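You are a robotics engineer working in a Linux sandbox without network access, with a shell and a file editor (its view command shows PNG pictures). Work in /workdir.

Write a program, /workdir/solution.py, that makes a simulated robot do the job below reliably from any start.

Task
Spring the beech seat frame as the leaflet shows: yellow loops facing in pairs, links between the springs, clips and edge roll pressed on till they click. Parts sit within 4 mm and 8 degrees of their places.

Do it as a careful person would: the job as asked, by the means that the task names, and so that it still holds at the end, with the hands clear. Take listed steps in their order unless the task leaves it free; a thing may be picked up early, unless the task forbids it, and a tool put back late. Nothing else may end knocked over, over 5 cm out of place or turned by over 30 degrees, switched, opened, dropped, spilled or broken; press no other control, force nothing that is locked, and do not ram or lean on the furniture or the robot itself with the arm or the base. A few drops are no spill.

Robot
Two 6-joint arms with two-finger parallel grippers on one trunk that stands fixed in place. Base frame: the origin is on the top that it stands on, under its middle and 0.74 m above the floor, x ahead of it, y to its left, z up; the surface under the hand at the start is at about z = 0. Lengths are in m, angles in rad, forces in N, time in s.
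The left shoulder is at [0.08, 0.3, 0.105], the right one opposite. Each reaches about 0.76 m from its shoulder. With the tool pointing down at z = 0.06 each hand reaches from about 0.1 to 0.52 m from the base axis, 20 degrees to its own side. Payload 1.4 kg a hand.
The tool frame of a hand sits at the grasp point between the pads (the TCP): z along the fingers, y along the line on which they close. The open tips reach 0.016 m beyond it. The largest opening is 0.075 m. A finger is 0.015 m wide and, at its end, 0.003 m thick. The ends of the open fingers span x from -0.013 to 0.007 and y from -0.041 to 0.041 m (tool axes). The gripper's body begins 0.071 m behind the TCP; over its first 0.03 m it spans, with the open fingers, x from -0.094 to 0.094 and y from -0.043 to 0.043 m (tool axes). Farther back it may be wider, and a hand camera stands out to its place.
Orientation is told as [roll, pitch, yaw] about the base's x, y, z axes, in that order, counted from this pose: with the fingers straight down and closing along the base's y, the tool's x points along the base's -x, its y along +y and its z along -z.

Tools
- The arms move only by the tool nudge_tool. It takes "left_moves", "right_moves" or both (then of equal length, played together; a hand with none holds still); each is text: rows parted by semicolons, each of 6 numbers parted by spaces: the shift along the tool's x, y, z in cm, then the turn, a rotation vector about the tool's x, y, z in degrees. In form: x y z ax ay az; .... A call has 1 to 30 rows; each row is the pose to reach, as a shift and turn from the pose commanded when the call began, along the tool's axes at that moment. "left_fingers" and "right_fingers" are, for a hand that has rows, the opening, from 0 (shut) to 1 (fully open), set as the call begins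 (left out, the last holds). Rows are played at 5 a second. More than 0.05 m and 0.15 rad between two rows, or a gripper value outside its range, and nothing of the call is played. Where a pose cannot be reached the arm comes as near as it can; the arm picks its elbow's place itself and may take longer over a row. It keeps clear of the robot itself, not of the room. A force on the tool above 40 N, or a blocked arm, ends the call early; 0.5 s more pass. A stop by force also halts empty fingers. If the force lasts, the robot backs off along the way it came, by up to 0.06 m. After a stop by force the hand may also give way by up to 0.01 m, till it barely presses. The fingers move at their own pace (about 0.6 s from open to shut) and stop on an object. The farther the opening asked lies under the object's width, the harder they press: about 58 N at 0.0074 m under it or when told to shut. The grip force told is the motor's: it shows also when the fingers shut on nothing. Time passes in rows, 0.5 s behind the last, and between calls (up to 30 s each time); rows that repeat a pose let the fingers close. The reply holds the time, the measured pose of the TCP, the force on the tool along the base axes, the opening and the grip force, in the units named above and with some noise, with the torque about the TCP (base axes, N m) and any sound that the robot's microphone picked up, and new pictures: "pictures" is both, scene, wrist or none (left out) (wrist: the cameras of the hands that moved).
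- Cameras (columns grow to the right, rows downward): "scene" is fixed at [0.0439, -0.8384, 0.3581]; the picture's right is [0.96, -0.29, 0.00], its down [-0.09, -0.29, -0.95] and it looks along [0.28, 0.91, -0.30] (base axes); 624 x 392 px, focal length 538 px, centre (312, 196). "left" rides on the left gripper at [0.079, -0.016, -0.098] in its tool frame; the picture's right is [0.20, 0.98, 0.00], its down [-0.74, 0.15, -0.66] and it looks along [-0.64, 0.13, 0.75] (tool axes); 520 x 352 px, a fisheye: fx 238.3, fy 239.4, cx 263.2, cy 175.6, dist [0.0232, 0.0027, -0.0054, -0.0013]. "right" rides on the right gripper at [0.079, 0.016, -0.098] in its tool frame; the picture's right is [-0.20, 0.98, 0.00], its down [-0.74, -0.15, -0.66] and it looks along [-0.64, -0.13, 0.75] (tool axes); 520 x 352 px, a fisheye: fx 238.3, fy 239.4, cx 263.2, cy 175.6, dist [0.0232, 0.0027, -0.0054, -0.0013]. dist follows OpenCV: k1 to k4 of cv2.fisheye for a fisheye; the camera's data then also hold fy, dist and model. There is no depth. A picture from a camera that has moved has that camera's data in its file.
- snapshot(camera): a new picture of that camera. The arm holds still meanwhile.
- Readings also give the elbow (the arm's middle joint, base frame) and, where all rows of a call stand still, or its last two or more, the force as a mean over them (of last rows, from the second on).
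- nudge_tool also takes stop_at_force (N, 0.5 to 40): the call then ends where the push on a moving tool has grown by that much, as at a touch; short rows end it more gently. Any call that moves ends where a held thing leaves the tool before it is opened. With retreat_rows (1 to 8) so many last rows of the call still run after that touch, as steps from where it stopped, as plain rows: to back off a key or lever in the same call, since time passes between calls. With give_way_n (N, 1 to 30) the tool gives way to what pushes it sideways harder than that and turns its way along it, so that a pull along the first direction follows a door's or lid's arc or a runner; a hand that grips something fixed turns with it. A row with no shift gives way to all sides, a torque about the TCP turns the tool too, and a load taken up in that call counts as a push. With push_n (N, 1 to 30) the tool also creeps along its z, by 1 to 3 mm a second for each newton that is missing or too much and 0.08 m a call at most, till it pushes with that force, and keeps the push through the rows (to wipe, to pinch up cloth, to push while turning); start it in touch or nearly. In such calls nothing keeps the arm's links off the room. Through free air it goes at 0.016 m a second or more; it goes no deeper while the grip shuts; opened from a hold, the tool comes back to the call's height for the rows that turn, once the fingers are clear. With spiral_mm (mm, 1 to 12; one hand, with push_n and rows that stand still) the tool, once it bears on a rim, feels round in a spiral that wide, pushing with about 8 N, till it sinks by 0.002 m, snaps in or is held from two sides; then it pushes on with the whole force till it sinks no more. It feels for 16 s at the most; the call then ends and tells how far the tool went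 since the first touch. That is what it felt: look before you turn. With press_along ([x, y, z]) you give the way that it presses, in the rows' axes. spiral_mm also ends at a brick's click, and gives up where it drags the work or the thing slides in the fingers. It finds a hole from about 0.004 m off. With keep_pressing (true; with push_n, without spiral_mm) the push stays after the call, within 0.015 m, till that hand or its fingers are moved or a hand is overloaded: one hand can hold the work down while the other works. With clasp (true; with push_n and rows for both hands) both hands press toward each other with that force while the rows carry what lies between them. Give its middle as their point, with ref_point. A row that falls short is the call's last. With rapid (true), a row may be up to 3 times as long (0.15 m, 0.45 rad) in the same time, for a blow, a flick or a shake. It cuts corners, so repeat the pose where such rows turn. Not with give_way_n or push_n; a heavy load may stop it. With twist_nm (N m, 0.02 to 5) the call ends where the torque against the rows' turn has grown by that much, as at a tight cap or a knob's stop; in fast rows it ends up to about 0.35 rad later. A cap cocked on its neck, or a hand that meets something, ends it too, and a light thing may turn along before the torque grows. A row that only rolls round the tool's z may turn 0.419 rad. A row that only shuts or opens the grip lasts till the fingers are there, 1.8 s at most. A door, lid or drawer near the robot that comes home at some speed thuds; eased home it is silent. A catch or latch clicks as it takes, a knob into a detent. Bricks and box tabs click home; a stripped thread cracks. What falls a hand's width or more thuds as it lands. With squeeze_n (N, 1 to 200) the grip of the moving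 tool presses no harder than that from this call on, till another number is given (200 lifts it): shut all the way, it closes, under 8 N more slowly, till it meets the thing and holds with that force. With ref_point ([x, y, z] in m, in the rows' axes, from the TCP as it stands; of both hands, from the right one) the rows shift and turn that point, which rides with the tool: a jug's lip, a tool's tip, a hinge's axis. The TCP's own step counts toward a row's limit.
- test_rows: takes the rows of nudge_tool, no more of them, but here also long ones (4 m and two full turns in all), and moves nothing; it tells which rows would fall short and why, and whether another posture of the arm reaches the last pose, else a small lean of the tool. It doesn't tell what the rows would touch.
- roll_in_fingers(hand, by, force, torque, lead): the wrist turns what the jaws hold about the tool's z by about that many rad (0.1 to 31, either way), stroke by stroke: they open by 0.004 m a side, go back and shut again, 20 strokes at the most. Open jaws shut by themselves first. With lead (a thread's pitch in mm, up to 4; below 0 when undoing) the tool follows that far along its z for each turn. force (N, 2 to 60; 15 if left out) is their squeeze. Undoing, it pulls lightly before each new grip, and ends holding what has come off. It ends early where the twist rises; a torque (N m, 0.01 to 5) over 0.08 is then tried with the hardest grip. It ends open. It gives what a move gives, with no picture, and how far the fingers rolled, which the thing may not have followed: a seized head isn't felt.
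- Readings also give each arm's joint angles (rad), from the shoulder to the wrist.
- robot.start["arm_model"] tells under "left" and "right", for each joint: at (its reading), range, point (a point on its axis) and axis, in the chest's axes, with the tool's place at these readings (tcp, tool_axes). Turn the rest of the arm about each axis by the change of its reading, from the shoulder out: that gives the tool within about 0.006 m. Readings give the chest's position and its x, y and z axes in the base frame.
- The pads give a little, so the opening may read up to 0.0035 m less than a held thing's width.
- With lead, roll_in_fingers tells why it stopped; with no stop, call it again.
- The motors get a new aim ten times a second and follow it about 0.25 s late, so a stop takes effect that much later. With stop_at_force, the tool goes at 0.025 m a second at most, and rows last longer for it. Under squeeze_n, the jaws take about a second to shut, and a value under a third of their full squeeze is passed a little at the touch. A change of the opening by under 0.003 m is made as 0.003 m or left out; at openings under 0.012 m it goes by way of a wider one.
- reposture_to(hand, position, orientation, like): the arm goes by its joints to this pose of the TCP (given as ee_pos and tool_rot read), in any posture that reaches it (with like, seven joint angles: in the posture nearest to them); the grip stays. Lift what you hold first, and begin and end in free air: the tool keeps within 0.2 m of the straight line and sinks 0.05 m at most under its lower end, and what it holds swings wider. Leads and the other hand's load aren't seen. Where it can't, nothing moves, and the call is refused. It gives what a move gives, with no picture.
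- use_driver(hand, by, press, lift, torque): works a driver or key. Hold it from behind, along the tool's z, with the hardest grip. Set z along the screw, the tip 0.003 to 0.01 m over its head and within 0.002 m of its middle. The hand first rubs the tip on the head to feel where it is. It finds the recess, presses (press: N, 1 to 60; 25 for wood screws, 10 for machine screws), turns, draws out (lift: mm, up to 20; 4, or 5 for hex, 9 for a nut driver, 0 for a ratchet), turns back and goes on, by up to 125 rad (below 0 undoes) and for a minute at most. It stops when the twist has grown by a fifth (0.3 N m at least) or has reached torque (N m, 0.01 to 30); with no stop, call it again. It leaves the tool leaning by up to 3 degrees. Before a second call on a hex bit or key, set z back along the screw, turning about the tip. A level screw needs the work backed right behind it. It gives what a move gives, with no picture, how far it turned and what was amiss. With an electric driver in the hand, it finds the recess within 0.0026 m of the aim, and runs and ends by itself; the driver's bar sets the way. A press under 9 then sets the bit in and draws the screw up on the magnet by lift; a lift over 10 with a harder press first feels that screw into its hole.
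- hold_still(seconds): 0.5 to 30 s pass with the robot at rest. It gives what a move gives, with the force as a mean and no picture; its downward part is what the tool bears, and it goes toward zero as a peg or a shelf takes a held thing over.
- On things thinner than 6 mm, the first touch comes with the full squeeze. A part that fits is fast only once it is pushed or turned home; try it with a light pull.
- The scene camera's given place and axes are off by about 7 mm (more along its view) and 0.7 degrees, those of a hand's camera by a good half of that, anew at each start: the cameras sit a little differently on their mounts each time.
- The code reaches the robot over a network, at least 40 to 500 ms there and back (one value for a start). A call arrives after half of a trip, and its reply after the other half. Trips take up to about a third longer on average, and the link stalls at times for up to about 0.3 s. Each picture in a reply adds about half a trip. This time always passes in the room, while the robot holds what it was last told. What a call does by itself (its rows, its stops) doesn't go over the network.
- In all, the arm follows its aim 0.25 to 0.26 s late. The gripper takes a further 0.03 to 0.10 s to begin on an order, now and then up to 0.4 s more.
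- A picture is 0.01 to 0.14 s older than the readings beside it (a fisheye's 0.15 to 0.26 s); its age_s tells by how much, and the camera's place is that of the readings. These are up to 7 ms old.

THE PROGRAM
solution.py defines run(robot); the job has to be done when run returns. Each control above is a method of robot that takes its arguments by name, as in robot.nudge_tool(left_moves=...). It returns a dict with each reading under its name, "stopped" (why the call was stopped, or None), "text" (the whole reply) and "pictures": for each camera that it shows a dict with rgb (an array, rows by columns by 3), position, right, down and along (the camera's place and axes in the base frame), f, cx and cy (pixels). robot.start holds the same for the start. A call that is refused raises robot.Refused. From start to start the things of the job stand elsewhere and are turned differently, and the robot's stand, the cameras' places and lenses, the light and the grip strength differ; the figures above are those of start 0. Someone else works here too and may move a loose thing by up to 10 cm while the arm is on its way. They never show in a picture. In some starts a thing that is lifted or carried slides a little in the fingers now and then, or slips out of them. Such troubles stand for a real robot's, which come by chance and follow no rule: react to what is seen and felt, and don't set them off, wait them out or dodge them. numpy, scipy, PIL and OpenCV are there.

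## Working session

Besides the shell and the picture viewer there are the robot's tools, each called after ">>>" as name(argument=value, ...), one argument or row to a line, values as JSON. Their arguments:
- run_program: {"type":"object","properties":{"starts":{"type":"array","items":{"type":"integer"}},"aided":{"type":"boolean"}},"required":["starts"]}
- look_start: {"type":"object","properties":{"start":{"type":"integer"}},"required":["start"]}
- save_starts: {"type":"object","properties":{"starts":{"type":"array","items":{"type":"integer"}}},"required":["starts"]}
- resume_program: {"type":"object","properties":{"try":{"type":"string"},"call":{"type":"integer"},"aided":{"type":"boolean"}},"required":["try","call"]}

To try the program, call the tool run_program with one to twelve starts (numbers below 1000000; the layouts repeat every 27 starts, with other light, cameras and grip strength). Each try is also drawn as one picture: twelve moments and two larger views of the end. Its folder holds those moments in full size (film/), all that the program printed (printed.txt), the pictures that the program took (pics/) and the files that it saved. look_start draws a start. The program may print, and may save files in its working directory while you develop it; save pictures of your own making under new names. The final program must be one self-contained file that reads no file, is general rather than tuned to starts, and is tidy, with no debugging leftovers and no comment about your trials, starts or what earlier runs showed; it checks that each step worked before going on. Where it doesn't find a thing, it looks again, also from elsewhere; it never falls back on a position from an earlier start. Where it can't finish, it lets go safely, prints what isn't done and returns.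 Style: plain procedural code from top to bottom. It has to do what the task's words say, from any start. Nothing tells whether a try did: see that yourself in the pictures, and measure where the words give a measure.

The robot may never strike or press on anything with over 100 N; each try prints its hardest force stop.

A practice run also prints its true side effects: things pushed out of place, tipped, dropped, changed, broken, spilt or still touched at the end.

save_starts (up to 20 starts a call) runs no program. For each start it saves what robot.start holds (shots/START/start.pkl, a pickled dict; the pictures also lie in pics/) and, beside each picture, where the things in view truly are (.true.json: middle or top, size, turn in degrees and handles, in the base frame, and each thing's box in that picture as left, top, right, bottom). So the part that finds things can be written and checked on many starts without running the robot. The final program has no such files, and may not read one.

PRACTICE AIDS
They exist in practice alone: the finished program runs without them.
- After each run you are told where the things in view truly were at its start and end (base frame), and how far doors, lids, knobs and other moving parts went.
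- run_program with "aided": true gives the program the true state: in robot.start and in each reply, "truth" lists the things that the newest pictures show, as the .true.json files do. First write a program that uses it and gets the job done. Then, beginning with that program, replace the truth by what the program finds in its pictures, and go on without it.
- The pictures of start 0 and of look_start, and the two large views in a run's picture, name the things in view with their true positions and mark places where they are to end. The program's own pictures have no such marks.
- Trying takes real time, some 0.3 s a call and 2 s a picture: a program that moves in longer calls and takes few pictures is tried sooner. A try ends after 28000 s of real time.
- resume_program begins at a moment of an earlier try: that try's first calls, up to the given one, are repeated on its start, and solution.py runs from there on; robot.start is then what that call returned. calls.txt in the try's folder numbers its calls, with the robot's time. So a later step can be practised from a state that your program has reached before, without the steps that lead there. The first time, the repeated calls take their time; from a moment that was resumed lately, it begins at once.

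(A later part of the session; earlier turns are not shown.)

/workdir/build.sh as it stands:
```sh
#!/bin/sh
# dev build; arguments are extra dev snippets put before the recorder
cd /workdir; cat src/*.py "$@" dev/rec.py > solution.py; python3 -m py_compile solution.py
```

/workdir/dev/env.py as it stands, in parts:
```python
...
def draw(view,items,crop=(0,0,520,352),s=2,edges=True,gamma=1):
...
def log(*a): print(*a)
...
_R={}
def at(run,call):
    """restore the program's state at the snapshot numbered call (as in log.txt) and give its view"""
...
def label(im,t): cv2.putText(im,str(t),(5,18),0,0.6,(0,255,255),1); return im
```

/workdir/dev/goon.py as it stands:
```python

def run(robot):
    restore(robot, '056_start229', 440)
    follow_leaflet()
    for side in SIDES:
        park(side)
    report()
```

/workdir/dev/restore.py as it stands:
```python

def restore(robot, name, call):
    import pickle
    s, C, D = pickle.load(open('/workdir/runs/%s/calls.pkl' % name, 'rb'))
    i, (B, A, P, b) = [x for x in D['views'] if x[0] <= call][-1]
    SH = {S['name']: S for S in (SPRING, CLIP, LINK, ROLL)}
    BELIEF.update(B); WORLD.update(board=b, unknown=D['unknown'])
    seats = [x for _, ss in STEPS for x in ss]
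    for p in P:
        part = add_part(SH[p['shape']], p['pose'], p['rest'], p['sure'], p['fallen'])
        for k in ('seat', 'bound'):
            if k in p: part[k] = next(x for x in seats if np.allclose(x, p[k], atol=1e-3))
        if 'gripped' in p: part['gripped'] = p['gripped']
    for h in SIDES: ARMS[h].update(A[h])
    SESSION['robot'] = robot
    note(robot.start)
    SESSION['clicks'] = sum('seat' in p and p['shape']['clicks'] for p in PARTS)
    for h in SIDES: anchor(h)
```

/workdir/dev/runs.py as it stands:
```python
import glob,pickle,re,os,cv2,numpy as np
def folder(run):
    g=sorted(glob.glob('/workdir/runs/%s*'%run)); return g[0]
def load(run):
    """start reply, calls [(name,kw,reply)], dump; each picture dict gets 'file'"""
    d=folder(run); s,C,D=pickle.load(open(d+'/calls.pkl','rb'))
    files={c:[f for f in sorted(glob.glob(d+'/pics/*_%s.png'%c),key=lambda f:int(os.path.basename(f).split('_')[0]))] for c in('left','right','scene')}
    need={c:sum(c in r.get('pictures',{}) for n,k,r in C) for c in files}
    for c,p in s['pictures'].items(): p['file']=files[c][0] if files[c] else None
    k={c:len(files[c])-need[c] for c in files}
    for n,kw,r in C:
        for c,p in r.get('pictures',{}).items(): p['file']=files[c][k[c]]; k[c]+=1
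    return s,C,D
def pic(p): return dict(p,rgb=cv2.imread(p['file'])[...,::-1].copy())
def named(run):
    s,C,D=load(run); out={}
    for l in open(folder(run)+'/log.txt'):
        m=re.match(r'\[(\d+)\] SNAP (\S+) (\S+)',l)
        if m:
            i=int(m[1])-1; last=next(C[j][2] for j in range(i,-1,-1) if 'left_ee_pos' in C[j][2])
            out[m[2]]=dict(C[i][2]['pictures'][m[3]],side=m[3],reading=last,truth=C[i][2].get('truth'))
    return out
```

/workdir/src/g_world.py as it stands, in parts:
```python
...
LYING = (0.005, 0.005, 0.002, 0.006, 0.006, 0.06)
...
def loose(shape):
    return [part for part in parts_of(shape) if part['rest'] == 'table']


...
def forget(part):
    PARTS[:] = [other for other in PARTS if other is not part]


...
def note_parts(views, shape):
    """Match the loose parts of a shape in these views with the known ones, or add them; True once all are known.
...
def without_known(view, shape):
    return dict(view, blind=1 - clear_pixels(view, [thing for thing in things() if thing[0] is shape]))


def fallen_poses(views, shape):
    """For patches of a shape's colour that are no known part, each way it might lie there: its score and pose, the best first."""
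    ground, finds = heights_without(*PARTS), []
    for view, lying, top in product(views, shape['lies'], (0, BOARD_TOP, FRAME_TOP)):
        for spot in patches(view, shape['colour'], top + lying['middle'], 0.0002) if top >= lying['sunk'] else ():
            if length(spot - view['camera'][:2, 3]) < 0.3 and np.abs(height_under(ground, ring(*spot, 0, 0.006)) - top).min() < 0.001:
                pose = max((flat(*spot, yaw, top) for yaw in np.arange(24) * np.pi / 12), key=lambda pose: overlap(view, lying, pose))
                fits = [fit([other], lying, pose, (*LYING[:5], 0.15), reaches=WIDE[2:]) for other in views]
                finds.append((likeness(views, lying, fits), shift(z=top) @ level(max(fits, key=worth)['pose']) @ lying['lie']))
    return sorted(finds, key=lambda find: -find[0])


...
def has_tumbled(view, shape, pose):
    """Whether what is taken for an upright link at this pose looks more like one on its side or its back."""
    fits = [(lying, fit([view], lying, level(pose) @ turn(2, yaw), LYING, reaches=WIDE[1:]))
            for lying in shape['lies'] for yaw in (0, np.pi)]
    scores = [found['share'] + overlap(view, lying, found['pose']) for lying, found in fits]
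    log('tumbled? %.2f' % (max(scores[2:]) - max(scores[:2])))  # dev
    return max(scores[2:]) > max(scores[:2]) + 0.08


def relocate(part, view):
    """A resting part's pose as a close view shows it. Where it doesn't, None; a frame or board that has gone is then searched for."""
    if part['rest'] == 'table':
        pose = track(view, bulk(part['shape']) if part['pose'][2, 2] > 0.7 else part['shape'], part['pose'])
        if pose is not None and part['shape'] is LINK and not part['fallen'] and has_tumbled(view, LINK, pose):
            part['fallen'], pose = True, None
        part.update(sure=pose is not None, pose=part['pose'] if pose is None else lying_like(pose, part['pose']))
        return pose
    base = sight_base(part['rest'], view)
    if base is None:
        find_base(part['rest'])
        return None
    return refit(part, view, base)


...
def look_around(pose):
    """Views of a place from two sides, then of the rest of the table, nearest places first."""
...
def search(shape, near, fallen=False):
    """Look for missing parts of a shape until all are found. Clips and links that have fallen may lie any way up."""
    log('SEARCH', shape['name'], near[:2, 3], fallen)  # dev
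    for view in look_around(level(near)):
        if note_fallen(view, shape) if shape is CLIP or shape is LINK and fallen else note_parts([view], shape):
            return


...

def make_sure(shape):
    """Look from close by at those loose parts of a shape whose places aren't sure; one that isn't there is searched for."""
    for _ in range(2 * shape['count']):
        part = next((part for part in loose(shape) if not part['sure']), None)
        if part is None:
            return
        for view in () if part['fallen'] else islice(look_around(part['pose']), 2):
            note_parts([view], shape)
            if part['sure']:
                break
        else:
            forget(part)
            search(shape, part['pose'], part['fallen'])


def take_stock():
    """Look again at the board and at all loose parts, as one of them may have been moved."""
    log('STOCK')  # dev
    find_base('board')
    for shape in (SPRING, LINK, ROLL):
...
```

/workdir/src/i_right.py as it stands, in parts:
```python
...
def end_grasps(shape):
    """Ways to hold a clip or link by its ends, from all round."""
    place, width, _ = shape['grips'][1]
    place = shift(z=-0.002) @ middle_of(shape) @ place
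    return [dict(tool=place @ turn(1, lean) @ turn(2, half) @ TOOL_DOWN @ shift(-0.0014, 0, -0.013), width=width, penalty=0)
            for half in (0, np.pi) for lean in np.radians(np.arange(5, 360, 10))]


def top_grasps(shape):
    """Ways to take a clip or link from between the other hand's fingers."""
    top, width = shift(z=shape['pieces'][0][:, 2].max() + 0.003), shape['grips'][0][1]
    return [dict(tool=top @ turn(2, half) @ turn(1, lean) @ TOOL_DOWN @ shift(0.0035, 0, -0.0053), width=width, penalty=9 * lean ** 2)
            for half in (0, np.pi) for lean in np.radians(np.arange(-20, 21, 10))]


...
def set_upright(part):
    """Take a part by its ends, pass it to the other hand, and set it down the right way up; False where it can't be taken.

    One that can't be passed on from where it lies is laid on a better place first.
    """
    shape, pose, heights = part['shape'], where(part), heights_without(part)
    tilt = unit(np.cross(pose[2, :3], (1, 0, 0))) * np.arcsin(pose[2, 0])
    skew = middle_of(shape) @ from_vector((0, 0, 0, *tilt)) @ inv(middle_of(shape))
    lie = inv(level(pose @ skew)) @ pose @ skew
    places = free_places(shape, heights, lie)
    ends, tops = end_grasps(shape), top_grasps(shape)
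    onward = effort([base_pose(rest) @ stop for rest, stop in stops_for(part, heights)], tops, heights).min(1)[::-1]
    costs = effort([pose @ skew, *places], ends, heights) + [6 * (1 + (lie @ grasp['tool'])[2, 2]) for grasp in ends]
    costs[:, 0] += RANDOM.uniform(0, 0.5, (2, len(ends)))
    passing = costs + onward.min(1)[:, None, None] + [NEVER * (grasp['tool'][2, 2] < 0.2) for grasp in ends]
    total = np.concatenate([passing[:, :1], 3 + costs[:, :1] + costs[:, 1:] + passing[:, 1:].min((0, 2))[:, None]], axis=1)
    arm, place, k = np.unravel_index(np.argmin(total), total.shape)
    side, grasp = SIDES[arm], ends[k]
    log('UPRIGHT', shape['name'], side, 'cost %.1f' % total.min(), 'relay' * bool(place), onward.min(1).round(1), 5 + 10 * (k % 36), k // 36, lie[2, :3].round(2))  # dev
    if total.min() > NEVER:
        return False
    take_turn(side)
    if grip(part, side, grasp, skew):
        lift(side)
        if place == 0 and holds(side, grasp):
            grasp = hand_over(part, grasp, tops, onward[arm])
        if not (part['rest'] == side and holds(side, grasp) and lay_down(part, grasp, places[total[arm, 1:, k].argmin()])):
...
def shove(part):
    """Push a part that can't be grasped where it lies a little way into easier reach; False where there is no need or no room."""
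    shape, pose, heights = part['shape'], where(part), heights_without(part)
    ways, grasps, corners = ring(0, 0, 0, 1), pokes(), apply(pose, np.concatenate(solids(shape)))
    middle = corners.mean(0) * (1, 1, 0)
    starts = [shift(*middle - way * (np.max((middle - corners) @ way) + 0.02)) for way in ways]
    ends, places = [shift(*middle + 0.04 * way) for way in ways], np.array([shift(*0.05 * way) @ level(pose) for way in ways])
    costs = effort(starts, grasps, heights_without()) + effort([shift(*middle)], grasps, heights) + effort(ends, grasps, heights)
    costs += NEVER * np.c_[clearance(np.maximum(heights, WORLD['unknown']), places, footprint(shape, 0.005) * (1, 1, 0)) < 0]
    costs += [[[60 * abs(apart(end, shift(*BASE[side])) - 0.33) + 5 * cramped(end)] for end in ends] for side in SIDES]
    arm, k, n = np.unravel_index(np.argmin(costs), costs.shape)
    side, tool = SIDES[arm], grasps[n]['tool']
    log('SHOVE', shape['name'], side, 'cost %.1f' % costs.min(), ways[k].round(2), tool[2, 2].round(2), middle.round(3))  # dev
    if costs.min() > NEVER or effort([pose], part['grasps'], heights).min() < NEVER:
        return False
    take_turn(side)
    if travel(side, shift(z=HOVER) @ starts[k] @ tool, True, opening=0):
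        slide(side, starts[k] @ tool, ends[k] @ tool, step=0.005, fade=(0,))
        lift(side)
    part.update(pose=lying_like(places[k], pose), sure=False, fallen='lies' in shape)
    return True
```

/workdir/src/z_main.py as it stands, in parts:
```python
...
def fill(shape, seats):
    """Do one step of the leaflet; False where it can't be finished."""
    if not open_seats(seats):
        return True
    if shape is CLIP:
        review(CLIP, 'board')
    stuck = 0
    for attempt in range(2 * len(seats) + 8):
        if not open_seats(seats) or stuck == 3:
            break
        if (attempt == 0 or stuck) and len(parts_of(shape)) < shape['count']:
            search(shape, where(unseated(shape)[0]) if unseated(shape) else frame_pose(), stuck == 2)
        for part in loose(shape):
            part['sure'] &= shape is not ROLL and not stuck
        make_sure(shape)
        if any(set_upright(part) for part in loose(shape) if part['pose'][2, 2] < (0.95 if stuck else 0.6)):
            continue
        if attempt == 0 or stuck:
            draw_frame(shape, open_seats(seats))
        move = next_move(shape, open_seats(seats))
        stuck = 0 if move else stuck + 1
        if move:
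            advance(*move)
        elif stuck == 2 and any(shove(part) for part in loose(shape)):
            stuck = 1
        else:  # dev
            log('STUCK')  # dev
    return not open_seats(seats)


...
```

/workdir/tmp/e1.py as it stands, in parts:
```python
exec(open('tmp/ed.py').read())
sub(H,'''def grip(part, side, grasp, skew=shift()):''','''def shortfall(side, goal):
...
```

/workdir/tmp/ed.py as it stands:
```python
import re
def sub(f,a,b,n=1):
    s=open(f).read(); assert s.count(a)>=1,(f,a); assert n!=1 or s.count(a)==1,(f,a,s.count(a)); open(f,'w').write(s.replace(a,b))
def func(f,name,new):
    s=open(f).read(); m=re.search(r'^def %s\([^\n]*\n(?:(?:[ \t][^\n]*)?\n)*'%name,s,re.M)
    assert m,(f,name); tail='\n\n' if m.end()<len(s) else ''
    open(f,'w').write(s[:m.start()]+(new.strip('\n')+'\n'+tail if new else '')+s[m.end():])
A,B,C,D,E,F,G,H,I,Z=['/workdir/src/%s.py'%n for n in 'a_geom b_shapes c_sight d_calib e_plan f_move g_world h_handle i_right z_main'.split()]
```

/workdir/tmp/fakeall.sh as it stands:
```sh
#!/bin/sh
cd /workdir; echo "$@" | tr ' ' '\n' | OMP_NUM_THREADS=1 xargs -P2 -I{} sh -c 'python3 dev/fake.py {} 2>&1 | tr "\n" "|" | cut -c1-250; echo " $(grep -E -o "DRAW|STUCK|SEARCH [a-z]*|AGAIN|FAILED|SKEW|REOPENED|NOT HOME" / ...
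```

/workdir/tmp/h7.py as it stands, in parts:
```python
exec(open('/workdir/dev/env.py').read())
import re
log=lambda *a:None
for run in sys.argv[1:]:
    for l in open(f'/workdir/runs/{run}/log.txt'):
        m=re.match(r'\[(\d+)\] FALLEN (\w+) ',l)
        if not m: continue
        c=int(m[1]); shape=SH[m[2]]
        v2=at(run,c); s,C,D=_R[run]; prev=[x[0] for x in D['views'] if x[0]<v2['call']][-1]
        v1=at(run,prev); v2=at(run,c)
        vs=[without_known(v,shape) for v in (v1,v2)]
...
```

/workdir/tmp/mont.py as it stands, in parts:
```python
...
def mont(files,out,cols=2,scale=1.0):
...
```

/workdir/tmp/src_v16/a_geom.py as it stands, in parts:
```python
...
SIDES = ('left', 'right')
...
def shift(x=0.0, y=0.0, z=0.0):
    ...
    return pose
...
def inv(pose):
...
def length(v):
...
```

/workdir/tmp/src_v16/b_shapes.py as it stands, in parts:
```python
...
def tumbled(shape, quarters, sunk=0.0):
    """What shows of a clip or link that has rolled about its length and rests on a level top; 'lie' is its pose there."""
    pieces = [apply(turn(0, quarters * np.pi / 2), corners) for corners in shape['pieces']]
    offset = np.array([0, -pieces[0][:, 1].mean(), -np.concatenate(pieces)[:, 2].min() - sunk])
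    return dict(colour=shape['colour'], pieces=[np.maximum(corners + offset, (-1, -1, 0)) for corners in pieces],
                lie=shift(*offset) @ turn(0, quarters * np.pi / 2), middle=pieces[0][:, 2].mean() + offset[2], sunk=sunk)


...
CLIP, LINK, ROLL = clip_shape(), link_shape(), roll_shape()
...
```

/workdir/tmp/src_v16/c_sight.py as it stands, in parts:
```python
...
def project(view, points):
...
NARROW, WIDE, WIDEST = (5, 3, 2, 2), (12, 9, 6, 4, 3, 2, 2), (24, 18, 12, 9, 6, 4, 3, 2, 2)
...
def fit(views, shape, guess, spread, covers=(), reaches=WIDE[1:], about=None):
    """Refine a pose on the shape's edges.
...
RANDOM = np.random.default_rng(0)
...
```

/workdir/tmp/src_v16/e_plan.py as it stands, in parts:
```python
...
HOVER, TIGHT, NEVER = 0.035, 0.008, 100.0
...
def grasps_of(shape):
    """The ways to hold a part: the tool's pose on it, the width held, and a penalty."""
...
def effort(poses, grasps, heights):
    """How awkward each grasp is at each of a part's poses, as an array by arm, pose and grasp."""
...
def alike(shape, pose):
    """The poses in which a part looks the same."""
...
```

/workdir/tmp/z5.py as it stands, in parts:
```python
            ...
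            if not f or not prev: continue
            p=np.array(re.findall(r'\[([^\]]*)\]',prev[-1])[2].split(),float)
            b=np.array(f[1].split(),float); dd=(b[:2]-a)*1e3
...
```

```bash
cd /workdir; python3 - <<'EOF'
exec(open('tmp/ed.py').read())
sub(B,'''middle=pieces[0][:, 2].mean() + offset[2], sunk=sunk)''','''middle=pieces[0][:, 2].mean() + offset[2], sunk=sunk,
                grips=[(shift(), np.ptp(pieces[0][:, 1]), 0)], tips=0.004)''')
sub(I,'''def top_grasps(shape):''','''def middle_grasps(shape):
    """Ways to hold a clip or link across its middle when it lies on its side or its back."""
    return [dict(grasp, tool=flip @ inv(lying['lie']) @ grasp['tool'])
            for lying in shape['lies'][1:3] for grasp in grasps_of(lying) for flip in alike(shape, shift())]


def top_grasps(shape):''')
sub(I,'''    ends, tops = end_grasps(shape), top_grasps(shape)
''','''    grasps, tops = end_grasps(shape) + middle_grasps(shape), top_grasps(shape)
''')
sub(I,'''    costs = effort([pose @ skew, *places], ends, heights) + [6 * (1 + (lie @ grasp['tool'])[2, 2]) for grasp in ends]
    costs[:, 0] += RANDOM.uniform(0, 0.5, (2, len(ends)))
    passing = costs + onward.min(1)[:, None, None] + [NEVER * (grasp['tool'][2, 2] < 0.2) for grasp in ends]
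''','''    costs = effort([pose @ skew, *places], grasps, heights) + [6 * (1 + (lie @ grasp['tool'])[2, 2]) for grasp in grasps]
    costs[:, 0] += RANDOM.uniform(0, 0.5, (2, len(grasps)))
    in_the_way = np.array([grasp['tool'][2, 2] < 0.2 or grasp['width'] < 0.03 for grasp in grasps])
    passing = costs + onward.min(1)[:, None, None] + NEVER * in_the_way
''')
sub(I,"side, grasp = SIDES[arm], ends[k]","side, grasp = SIDES[arm], grasps[k]")
sub(I,"5 + 10 * (k % 36), k // 36,","5 + 10 * (k % 36), k // 36, grasp['width'],")
sub(I,"[shift(*middle + 0.04 * way) for way in ways], np.array([shift(*0.05 * way)","[shift(*middle + 0.05 * way) for way in ways], np.array([shift(*0.06 * way)")
sub(Z,"range(2 * len(seats) + 8)","range(2 * len(seats) + 10)")
func(G,'make_sure','''def make_sure(shape):
    """Look from close by at those loose parts of a shape whose places aren't sure; one that isn't there is searched for.

    One that still doesn't look right where it has been found again may have tumbled.
    """
    searched = False
    for _ in range(2 * shape['count']):
        part = next((part for part in loose(shape) if not part['sure']), None)
        if part is None:
            return
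        for view in () if part['fallen'] else islice(look_around(part['pose']), 2):
            note_parts([view], shape)
            if part['sure']:
                break
        else:
            forget(part)
            search(shape, part['pose'], part['fallen'] or searched)
            searched = True
''')
sub(G,'''    log('tumbled? %.2f' % (max(scores[2:]) - max(scores[:2])))  # dev
    return max(scores[2:]) > max(scores[:2]) + 0.08''','''    log('tumbled? %.2f %.2f' % (max(scores[2:]) - max(scores[:2]), max(scores[2:])))  # dev
    return max(scores[2:]) > max(*scores[:2], 1.2) + 0.08''')
sub(G,'''        if pose is not None and part['shape'] is LINK and not part['fallen'] and has_tumbled(view, LINK, pose):''',
'''        if part['shape'] is LINK and not part['fallen'] and has_tumbled(view, LINK, part['pose'] if pose is None else pose):''')
EOF
cat > tmp/h9.py <<'EOF'
exec(open('/workdir/dev/env.py').read())
for S in (CLIP,LINK):
    print(S['name'],[(round(g['width'],4),len(grasps_of(l))) for l in S['lies'][1:3] for g in grasps_of(l)[:1]],len(middle_grasps(S)))
print([round(float(np.degrees(np.arcsin(-g['tool'][2,0])))) for g in grasps_of(LINK['lies'][1])])
for run,c in (('056_start229',337),('056_start229',444),('056_start229',496),('058_start229',12),('058_start229',48)):
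    v=at(run,c); p=max(loose(LINK),key=lambda p:p['pose'][0,3]); relocate(p,v); print(run,c,p['fallen'])
take_turn=lambda s:None
def grip(*a): return False
for c in (60,134,145,156,168):
    v=at('058_start229',c); 
    if c>100:
        s,C,D=_R['058_start229']
    p=[p for p in loose(LINK) if p['pose'][2,2]<.5]
    if p: t=time.time(); print(c,p[0]['pose'][:3,3],set_upright(p[0]),time.time()-t)
EOF
python3 tmp/h9.py; grep -h -B1 "GRIP FAILED" runs/05[456]*/log.txt | grep -c "track link"; grep -l "track link 0\.[0-5]" runs/05[456]*/log.txt | head -20; grep -h "tumbled" runs/04[5-9]*/log.txt runs/05[0-6]*/log.txt | awk '{print $3}' | sort -n | tail -12 | tr '\n' ' '
```

```text
clip [(np.float64(0.012), 1), (np.float64(0.0158), 36)] 74
link [(np.float64(0.0102), 16), (np.float64(0.0178), 36)] 104
[10, 15, 20, 25, 30, 35, 40, 45, 10, 15, 20, 25, 30, 35, 40, 45]
track link 0.51 45 5
tumbled? 0.61 1.93
056_start229 337 True
track link 0.57 50 2
tumbled? 0.47 1.86
056_start229 444 True
track link 0.6 53 5
tumbled? 0.50 1.91
056_start229 496 True
track link 0.59 51 3
tumbled? 0.50 1.90
058_start229 12 True
track link 0.63 56 7
tumbled? 0.47 1.91
058_start229 48 True
UPRIGHT link right cost 9.4 relay [0. 0.] 125 2 0.01018997994641622 [0. 1. 0.]
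60 [ 0.6  -0.12  0.01] True 1.4671127796173096
6
runs/054_start205/log.txt
runs/054_start208/log.txt
runs/055_start218/log.txt
runs/056_start229/log.txt
runs/056_start236/log.txt
-0.00 -0.00 0.00 0.01 0.02 0.02 0.02 0.02 0.03 0.05 0.12 0.50 
```

```bash
cd /workdir; cat > tmp/h10.py <<'EOF'
exec(open('/workdir/dev/env.py').read())
import re
for f in sorted(glob.glob('runs/04[6-9]*/log.txt')+glob.glob('runs/05[0456]*/log.txt')):
    run=f.split('/')[1]; L=open(f).read().split('\n')
    if '229' in run: continue
    for i,l in enumerate(L):
        m=re.match(r'\[(\d+)\] track link (0\.[0-5]\d*) ',l)
        if not m: continue
        h=[x for x in L[:i] if '=====' in x][-1]; xy=np.array(re.findall(r'\[([^\]]*)\]',h)[2].split()[:2],float)
        try:
            v=at(run,int(m[1])); p=min(loose(LINK),key=lambda p:length(p['pose'][:2,3]-xy))
            log=lambda *a:print(*a,end=' | '); print(run,m[1],end=' '); p.setdefault('fallen',False); relocate(p,v); print(p['fallen'])
        except Exception as e: print(run,'ERR',repr(e)[:60])
    _R.clear()
EOF
python3 tmp/h10.py; ./build.sh dev/restore.py dev/goon.py
```

```text
046_start148 335 track link 0.0 0 0 | tumbled? 0.26 0.26 | False
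046_start160 377 track link 0.0 0 0 | tumbled? 0.00 0.00 | False
047_start148 379 track link 0.0 0 0 | tumbled? 0.00 0.00 | False
048_start170 294 track link 0.0 0 0 | tumbled? 0.00 0.00 | False
048_start175 395 track link 0.46 42 3 | tumbled? -0.03 1.24 | False
048_start175 456 track link 0.39 32 8 | tumbled? -0.01 1.02 | False
048_start175 536 track link 0.42 35 6 | tumbled? -0.11 1.10 | False
048_start175 564 track link 0.42 35 7 | tumbled? -0.13 0.96 | False
048_start175 592 track link 0.4 34 1 | tumbled? -0.09 1.11 | False
048_start175 620 track link 0.4 34 6 | tumbled? -0.10 1.09 | False
048_start175 635 track link 0.44 39 4 | tumbled? -0.12 1.11 | False
048_start175 702 track link 0.44 37 5 | tumbled? -0.11 1.11 | False
048_start175 717 track link 0.42 36 2 | tumbled? -0.12 1.10 | False
049_start175 328 track link 0.0 0 0 | tumbled? 0.00 0.00 | False
049_start180 264 track link 0.0 0 0 | tumbled? 0.00 0.00 | False
049_start181 305 track link 0.0 0 0 | tumbled? 0.00 0.00 | False
050_start193 422 track link 0.0 0 0 | tumbled? 0.00 0.00 | False
050_start202 331 track link 0.0 0 0 | tumbled? 0.00 0.00 | False
054_start205 301 track link 0.0 0 0 | tumbled? 0.00 0.00 | False
054_start208 321 track link 0.0 0 0 | tumbled? 0.00 0.00 | False
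055_start218 318 track link 0.0 0 0 | tumbled? 0.00 0.00 | False
056_start236 280 track link 0.0 0 0 | tumbled? 0.00 0.00 | False
```

>>> resume_program(
  try="056_start229",
  call=440,
)

```text
start 229: the program ran to its end; ended at 1811 s after 180 calls; force stops 0; side effects: none; picture: runs/059_start229/film.png
truly, at the start (base frame, m): beech seat frame middle [0.39, 0.144, 0.022], turned -87.0 degrees; zigzag spring middle [0.243, 0.443, 0.01], turned -11.0 degrees; zigzag spring middle [0.347, 0.491, 0.01], turned 5.0 degrees; zigzag spring middle [0.425, 0.509, 0.01], turned 1.0 degrees; zigzag spring middle [0.51, 0.475, 0.01], turned -5.0 degrees; spring link middle [0.413, -0.193, 0.01], turned -86.0 degrees; spring link middle [0.551, -0.275, 0.01], turned -107.0 degrees; spring link middle [0.591, -0.144, 0.01], turned -117.0 degrees; spring link middle [0.459, -0.329, 0.01], turned 88.0 degrees; spring clip middle [0.3, -0.201, 0.019], turned -97.0 degrees; spring clip middle [0.294, -0.246, 0.019], turned -97.0 degrees; spring clip middle [0.289, -0.292, 0.019], turned -97.0 degrees; spring clip middle [0.283, -0.338, 0.019], turned -97.0 degrees; spring clip middle [0.356, -0.207, 0.019], turned -97.0 degrees; spring clip middle [0.35, -0.253, 0.019], turned -97.0 degrees; spring clip middle [0.345, -0.299, 0.019], turned -97.0 degrees
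truly, at the end (base frame, m): beech seat frame middle [0.39, 0.144, 0.022], turned -87.0 degrees; zigzag spring middle [0.394, 0.238, 0.038], turned -86.0 degrees; zigzag spring middle [0.402, 0.114, 0.038], turned -87.0 degrees; zigzag spring middle [0.399, 0.176, 0.038], turned 93.0 degrees; zigzag spring middle [0.405, 0.052, 0.038], turned 94.0 degrees; spring link middle [0.425, 0.146, 0.048], turned 94.0 degrees; spring link middle [0.396, 0.207, 0.048], turned 93.0 degrees; spring link middle [0.375, 0.144, 0.048], turned 94.0 degrees; spring link middle [0.403, 0.082, 0.048], turned -87.0 degrees; spring clip middle [0.512, 0.12, 0.031], turned -86.0 degrees; spring clip middle [0.508, 0.182, 0.031], turned -86.0 degrees; spring clip middle [0.292, 0.107, 0.031], turned -87.0 degrees; spring clip middle [0.504, 0.244, 0.031], turned -86.0 degrees; spring clip middle [0.284, 0.231, 0.031], turned -86.0 degrees; spring clip middle [0.288, 0.169, 0.031], turned -87.0 degrees; spring clip middle [0.296, 0.045, 0.031], turned -86.0 degrees
```

```bash
cd /workdir; grep -v "learn\|RSS\|held\|ALIGN\|CENTRE\|relocate\|FIND" runs/059_start229/log.txt | cut -c1-170
```

```text
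[8] ===== link right cost 4.9 True width 0.018 lean 45 at [ 0. -0.] [ 0.601 -0.128 -2.051] [0.     0.0245] 
[12] track link 0.59 52 3
[12] tumbled? 0.48 1.88
[12] GRIP FAILED
[12] SEARCH link [ 0.6007 -0.1275] True
[21] FALLEN link 1.01 0.76 [ 0.5959 -0.1214  0.0089] [0. 1. 0.] 1.11 0.68 [ 0.5959 -0.1228  0.0135] [ 0.04  0.92 -0.38]
[21] UPRIGHT link right cost 8.8 relay [0. 0.] 105 2 0.01018997994641622 [0. 1. 0.]
[23] track link 0.15 14 10
[23] SEARCH link [ 0.5959 -0.1214] True
[32] FALLEN link 1.0 0.67 [ 0.602  -0.1254  0.    ] [0. 0. 1.] 1.12 0.72 [ 0.6053 -0.1256 -0.0023] [ 0.03 -0.01  1.  ]
[32] ===== link right cost 4.9 True width 0.018 lean 45 at [-0.  0.] [ 0.602 -0.125  1.122] [0.     0.0245] 
[34] track link 0.62 54 5
[34] SETTLE -3.5
[37] GRIP link right off [ 1.8  0.5  2.4 -3.7  3.3  1.7] width 0.0085
[38] BLOCKED [ 2.   0.5  2.6 -3.7  3.3  1.7]
[39] GRIP FAILED
[39] ===== link right cost 5.9 True width 0.018 lean 45 at [-0.  0.] [ 0.602 -0.13   1.115] [0.     0.0245] 
[41] track link 0.64 50 4
[43] GRIP link right off [ 0.6 -0.1  0.9 -1.7  3.3 -3.5] width 0.0088
[44] BLOCKED [ 0.8  0.7  1.  -3.1  3.1 -2.7]
[45] GRIP FAILED
[45] STOCK
[47] track board 0.99 182 10
[49]   sure link [ 0.431 -0.183 -1.459] 1 0.7 0.89
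[49] SEARCH link [ 0.5981 -0.1295] True
[57] FALLEN link 0.98 0.77 [ 0.587  -0.1152  0.0089] [0. 1. 0.] 1.06 0.61 [ 0.5909 -0.1268  0.0165] [ 0.39  0.62 -0.68]
[59]   sure edge roll [ 0.355 -0.074  0.186] 2 0.9 1.0
[59] UPRIGHT link right cost 7.9 relay [0. 0.] 105 2 0.01018997994641622 [0. 1. 0.]
[61] track link 1.0 90 3
[61] SETTLE -2.7
[64] GRIP link right off [ 1.9  1.3  3.6 -9.3  4.2  0.3] width 0.0088
[70] UPRIGHT link right cost 0.3  [0. 0.] 105 1 0.064 [0. 1. 0.]
[74] track link 0.99 104 1
[76] GRIP link right off [-0.4  0.  -0.5 -0.6 -2.8 -5.8] width 0.063
[77] MEETING 2 1.0 [ 0.22 -0.04  0.2   0.75 -0.9  -2.76]
[83] SEEN 0.9 [  0.9   0.1   2.2  -7.6  -3.5 -10.5]
[85] SEEN 0.9 [ -1.   -0.   -0.1   2.  -10.   -0.5]
[87] GRIP link left off [ 1.1 -0.1  0.2  0.1  3.3 -0.8] width 0.017
[101] ===== link left cost 0.1 True width 0.018 lean 5 at [-0.  0.] [0.115 0.549 0.916] [ 0.     -0.0245] 
[105] track link 0.97 86 0
[107] GRIP link left off [-0.3 -0.4  0.5  0.8  5.2  0.3] width 0.017
[117] ===== link right cost 4.8 False width 0.064 lean 5 at [-0. -0.] [ 0.431 -0.183 -1.459] [0.     0.0245] 
[122] track link 0.95 92 2
[122] tumbled? -0.32 1.57
[124] GRIP link right off [ 0.6 -0.4  1.3 -1.3  5.1  3.2] width 0.063
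[131] ===== link left cost 0.3 True width 0.018 lean 10 at [ 0. -0.] [0.208 0.087 1.541] [0.     0.0245] 
[138] track link 1.0 83 3
[138] tumbled? -0.19 1.75
[138] SETTLE -2.7
[141] GRIP link left off [ 1.2  0.1  0.1 -0.8  5.7 -3.3] width 0.017
[155] swing 3
[158]   sure edge roll [ 0.356 -0.074  0.183] 1 0.89 1.0
[158] ===== edge roll left cost 0.6 True width 0.025 lean 15 at [-0.  0.] [ 0.356 -0.074  0.183] [ 0.    -0.146] 
[162] track edge roll 0.94 205 0
[164] GRIP edge roll left off [ 1.7 -0.5  0.  -1.9  4.4  3.6] width 0.025
[172] TEXT ['heard: snap'] None
[172] PRESS 22 [0.4, -0.59, 19.85] z 53.2
[173] EASED [-3.5, 1.0, 1.0] z 54.4
```

```bash
cd /workdir; rm -rf tmp/src_v17; cp -r src tmp/src_v17
R="059_start229 055_start215 053_start17 053_start13 053_start1"; (python3 tmp/h7.py $R > tmp/h7_old.txt 2>&1 &) ; sleep 5
python3 - <<'EOF'
exec(open('tmp/ed.py').read())
sub(G,'''                fits = [fit([other], lying, pose, (*LYING[:5], 0.15), reaches=WIDE[2:]) for other in views]
''','''                fits = [max((fit([other], lying, pose, (*LYING[:5], 0.15), (), reaches) for reaches in (WIDE[2:], WIDE)), key=worth)
                        for other in views]
''')
EOF
time python3 tmp/h7.py $R > tmp/h7_new.txt 2>&1; paste -d'\n' tmp/h7_old.txt <(cut -d' ' -f3- tmp/h7_new.txt | sed 's/^/               /') | cut -c1-110
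```

```text
059_start229 21 link 0.76 0.78 TAKE flat [ 596. -121.    9.] [0. 1. 0.]
               link 0.76 0.78 TAKE flat [ 596. -121.    9.] [0. 1. 0.]
059_start229 32 link 0.67 0.69 TAKE flat [ 602. -125.    0.] [0. 0. 1.]
               link 0.67 0.69 TAKE flat [ 602. -125.    0.] [0. 0. 1.]
059_start229 57 link 0.77 0.74 TAKE flat [ 587. -115.    9.] [0. 1. 0.]
               link 0.77 0.74 TAKE flat [ 587. -115.    9.] [0. 1. 0.]
055_start215 142 clip 0.69 0.72 TAKE flat [ 254. -292.   20.] [0. 0. 1.]
               clip 0.69 0.72 TAKE flat [ 254. -292.   20.] [0. 0. 1.]
055_start215 220 clip 0.48 0.56 ---- flat [214. 156.  46.] [0. 0. 1.]
               clip 0.54 0.63 ---- flat [219. 169.  46.] [0. 0. 1.]
055_start215 226 clip 0.45 0.70 TAKE lean [ 92. 215.   3.] [-0.1  1.   0.1]
               clip 0.50 0.70 TAKE lean [ 92. 215.   3.] [-0.1  1.   0.1]
053_start17 162 clip 1.01 0.98 TAKE flat [317. -68.  12.] [ 0.  0. -1.]
               clip 1.01 0.98 TAKE flat [317. -68.  12.] [ 0.  0. -1.]
053_start17 266 clip 0.98 1.00 TAKE flat [309.  75.  44.] [ 0.  0. -1.]
               clip 0.98 1.02 TAKE flat [308.  75.  44.] [ 0.  0. -1.]
053_start17 325 clip 0.86 0.77 TAKE flat [309.  76.  44.] [ 0.  0. -1.]
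               clip 0.87 0.79 TAKE flat [309.  76.  44.] [ 0.  0. -1.]
053_start17 331 clip 0.90 0.92 TAKE flat [309.  76.  44.] [ 0.  0. -1.]
               clip 0.90 0.92 TAKE flat [309.  76.  44.] [ 0.  0. -1.]
053_start13 179 clip 1.01 0.98 TAKE flat [277. -37.  12.] [ 0.  0. -1.]
               clip 1.02 0.99 TAKE flat [277. -37.  12.] [ 0.  0. -1.]
053_start13 320 clip 0.84 0.65 TAKE flat [ 367. -248.   20.] [0. 0. 1.]
               clip 0.84 0.65 TAKE flat [ 367. -248.   20.] [0. 0. 1.]
053_start13 463 link 0.56 0.92 TAKE lean [278. -55.  28.] [ 0.5  0.8 -0.4]
               link 0.77 0.92 TAKE lean [278. -55.  28.] [-0.5 -0.8 -0.4]
053_start13 471 link 0.79 0.91 TAKE lean [280. -51.  21.] [0.5 0.9 0.1]
               link 0.82 0.90 TAKE flat [291. -54.   9.] [0. 1. 0.]
053_start13 479 link 0.74 0.92 TAKE lean [293. -49.  14.] [ 0.5 -0.2  0.8]
               link 0.88 0.93 TAKE flat [292. -50.   9.] [0. 1. 0.]
053_start1 193 clip 0.85 0.84 TAKE flat [ 344. -117.   12.] [ 0.  0. -1.]
               clip 0.85 0.84 TAKE flat [ 344. -117.   12.] [ 0.  0. -1.]
053_start1 299 clip 0.82 0.83 TAKE flat [357. 285.   8.] [0. 1. 0.]
               clip 0.83 0.83 TAKE flat [357. 285.   8.] [0. 1. 0.]
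053_start1 359 clip 0.55 0.89 TAKE lean [357. 284.   9.] [ 0.   1.  -0.1]
               clip 0.60 0.88 TAKE lean [357. 284.   9.] [ 0.1  1.  -0.1]
053_start1 367 clip 0.54 0.88 TAKE lean [356. 285.   9.] [-0.   1.   0.1]
               clip 0.54 0.88 TAKE lean [356. 285.   9.] [-0.   1.   0.1]
real	0m53.344s
user	0m51.323s
sys	0m0.931s
```

```bash
cd /workdir; cp tmp/src_v17/g_world.py src/g_world.py; python3 - <<'EOF'
exec(open('/workdir/dev/env.py').read())
log=lambda *a:None
run='059_start229'; ims=[]
for c in (32,21):
    v2=at(run,c); s,C,D=_R[run]; prev=[x[0] for x in D['views'] if x[0]<v2['call']][-1]
    v1=at(run,prev); v2=at(run,c)
    vs=[without_known(v,LINK) for v in (v1,v2)]
    F=fallen_poses(vs,LINK); print([(round(s,2),(X[:3,3]*1e3).round().tolist(),X[2,:3].round().tolist()) for s,X in F[:5]])
    for v in vs:
        X=F[0][1]; u,w=project(v,X[:3,3]).astype(int); u=int(np.clip(u,45,475)); w=int(np.clip(w,40,312))
        ims.append(label(draw(v,[(LINK,X)],crop=(u-45,w-40,u+45,w+40),s=3),c))
v=at(run,23); p=max(loose(LINK),key=lambda p:p['pose'][0,3]); X=p['pose']; u,w=project(v,X[:3,3]).astype(int)
ims.append(cv2.resize(draw(v,[(LINK,X)],crop=(u-68,w-60,u+67,w+60),s=2),(270,240)))
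mont(ims,'tmp/m.png',5,1)
EOF
```

```text
[(np.float64(0.67), [602.0, -125.0, 0.0], [0.0, 0.0, 1.0]), (np.float64(0.65), [595.0, -121.0, 9.0], [0.0, 1.0, 0.0]), (np.float64(0.31), [611.0, -127.0, 19.0], [0.0, 0.0, -1.0])]
[(np.float64(0.76), [596.0, -121.0, 9.0], [0.0, 1.0, 0.0]), (np.float64(0.64), [603.0, -125.0, 0.0], [0.0, 0.0, 1.0]), (np.float64(0.3), [612.0, -128.0, 19.0], [0.0, 0.0, -1.0])]
```

View /workdir/tmp/m.png

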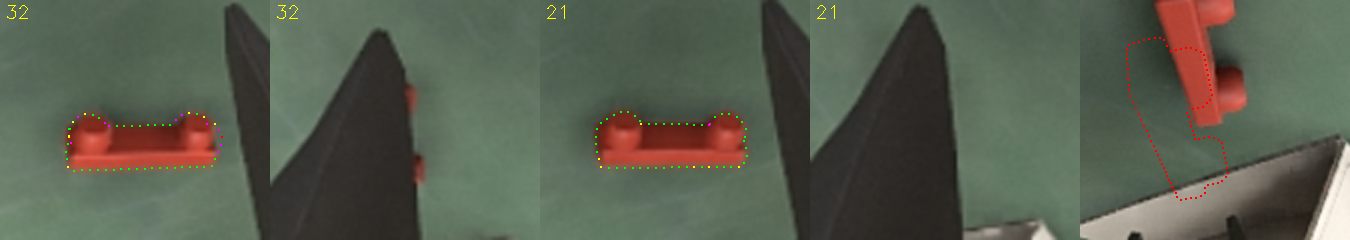

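```bash
cd /workdir; ./build.sh; sh tmp/fakeall.sh 1 13 2>&1 | tail -3; ./build.sh
```

```text
layout 1 in place 17 of 17; picks 20 calls 385 pics 93 sim 905 s, cpu 58 s|	 
layout 13 in place 17 of 17; picks 22 calls 433 pics 102 sim 1025 s, cpu 66 s|	 
```

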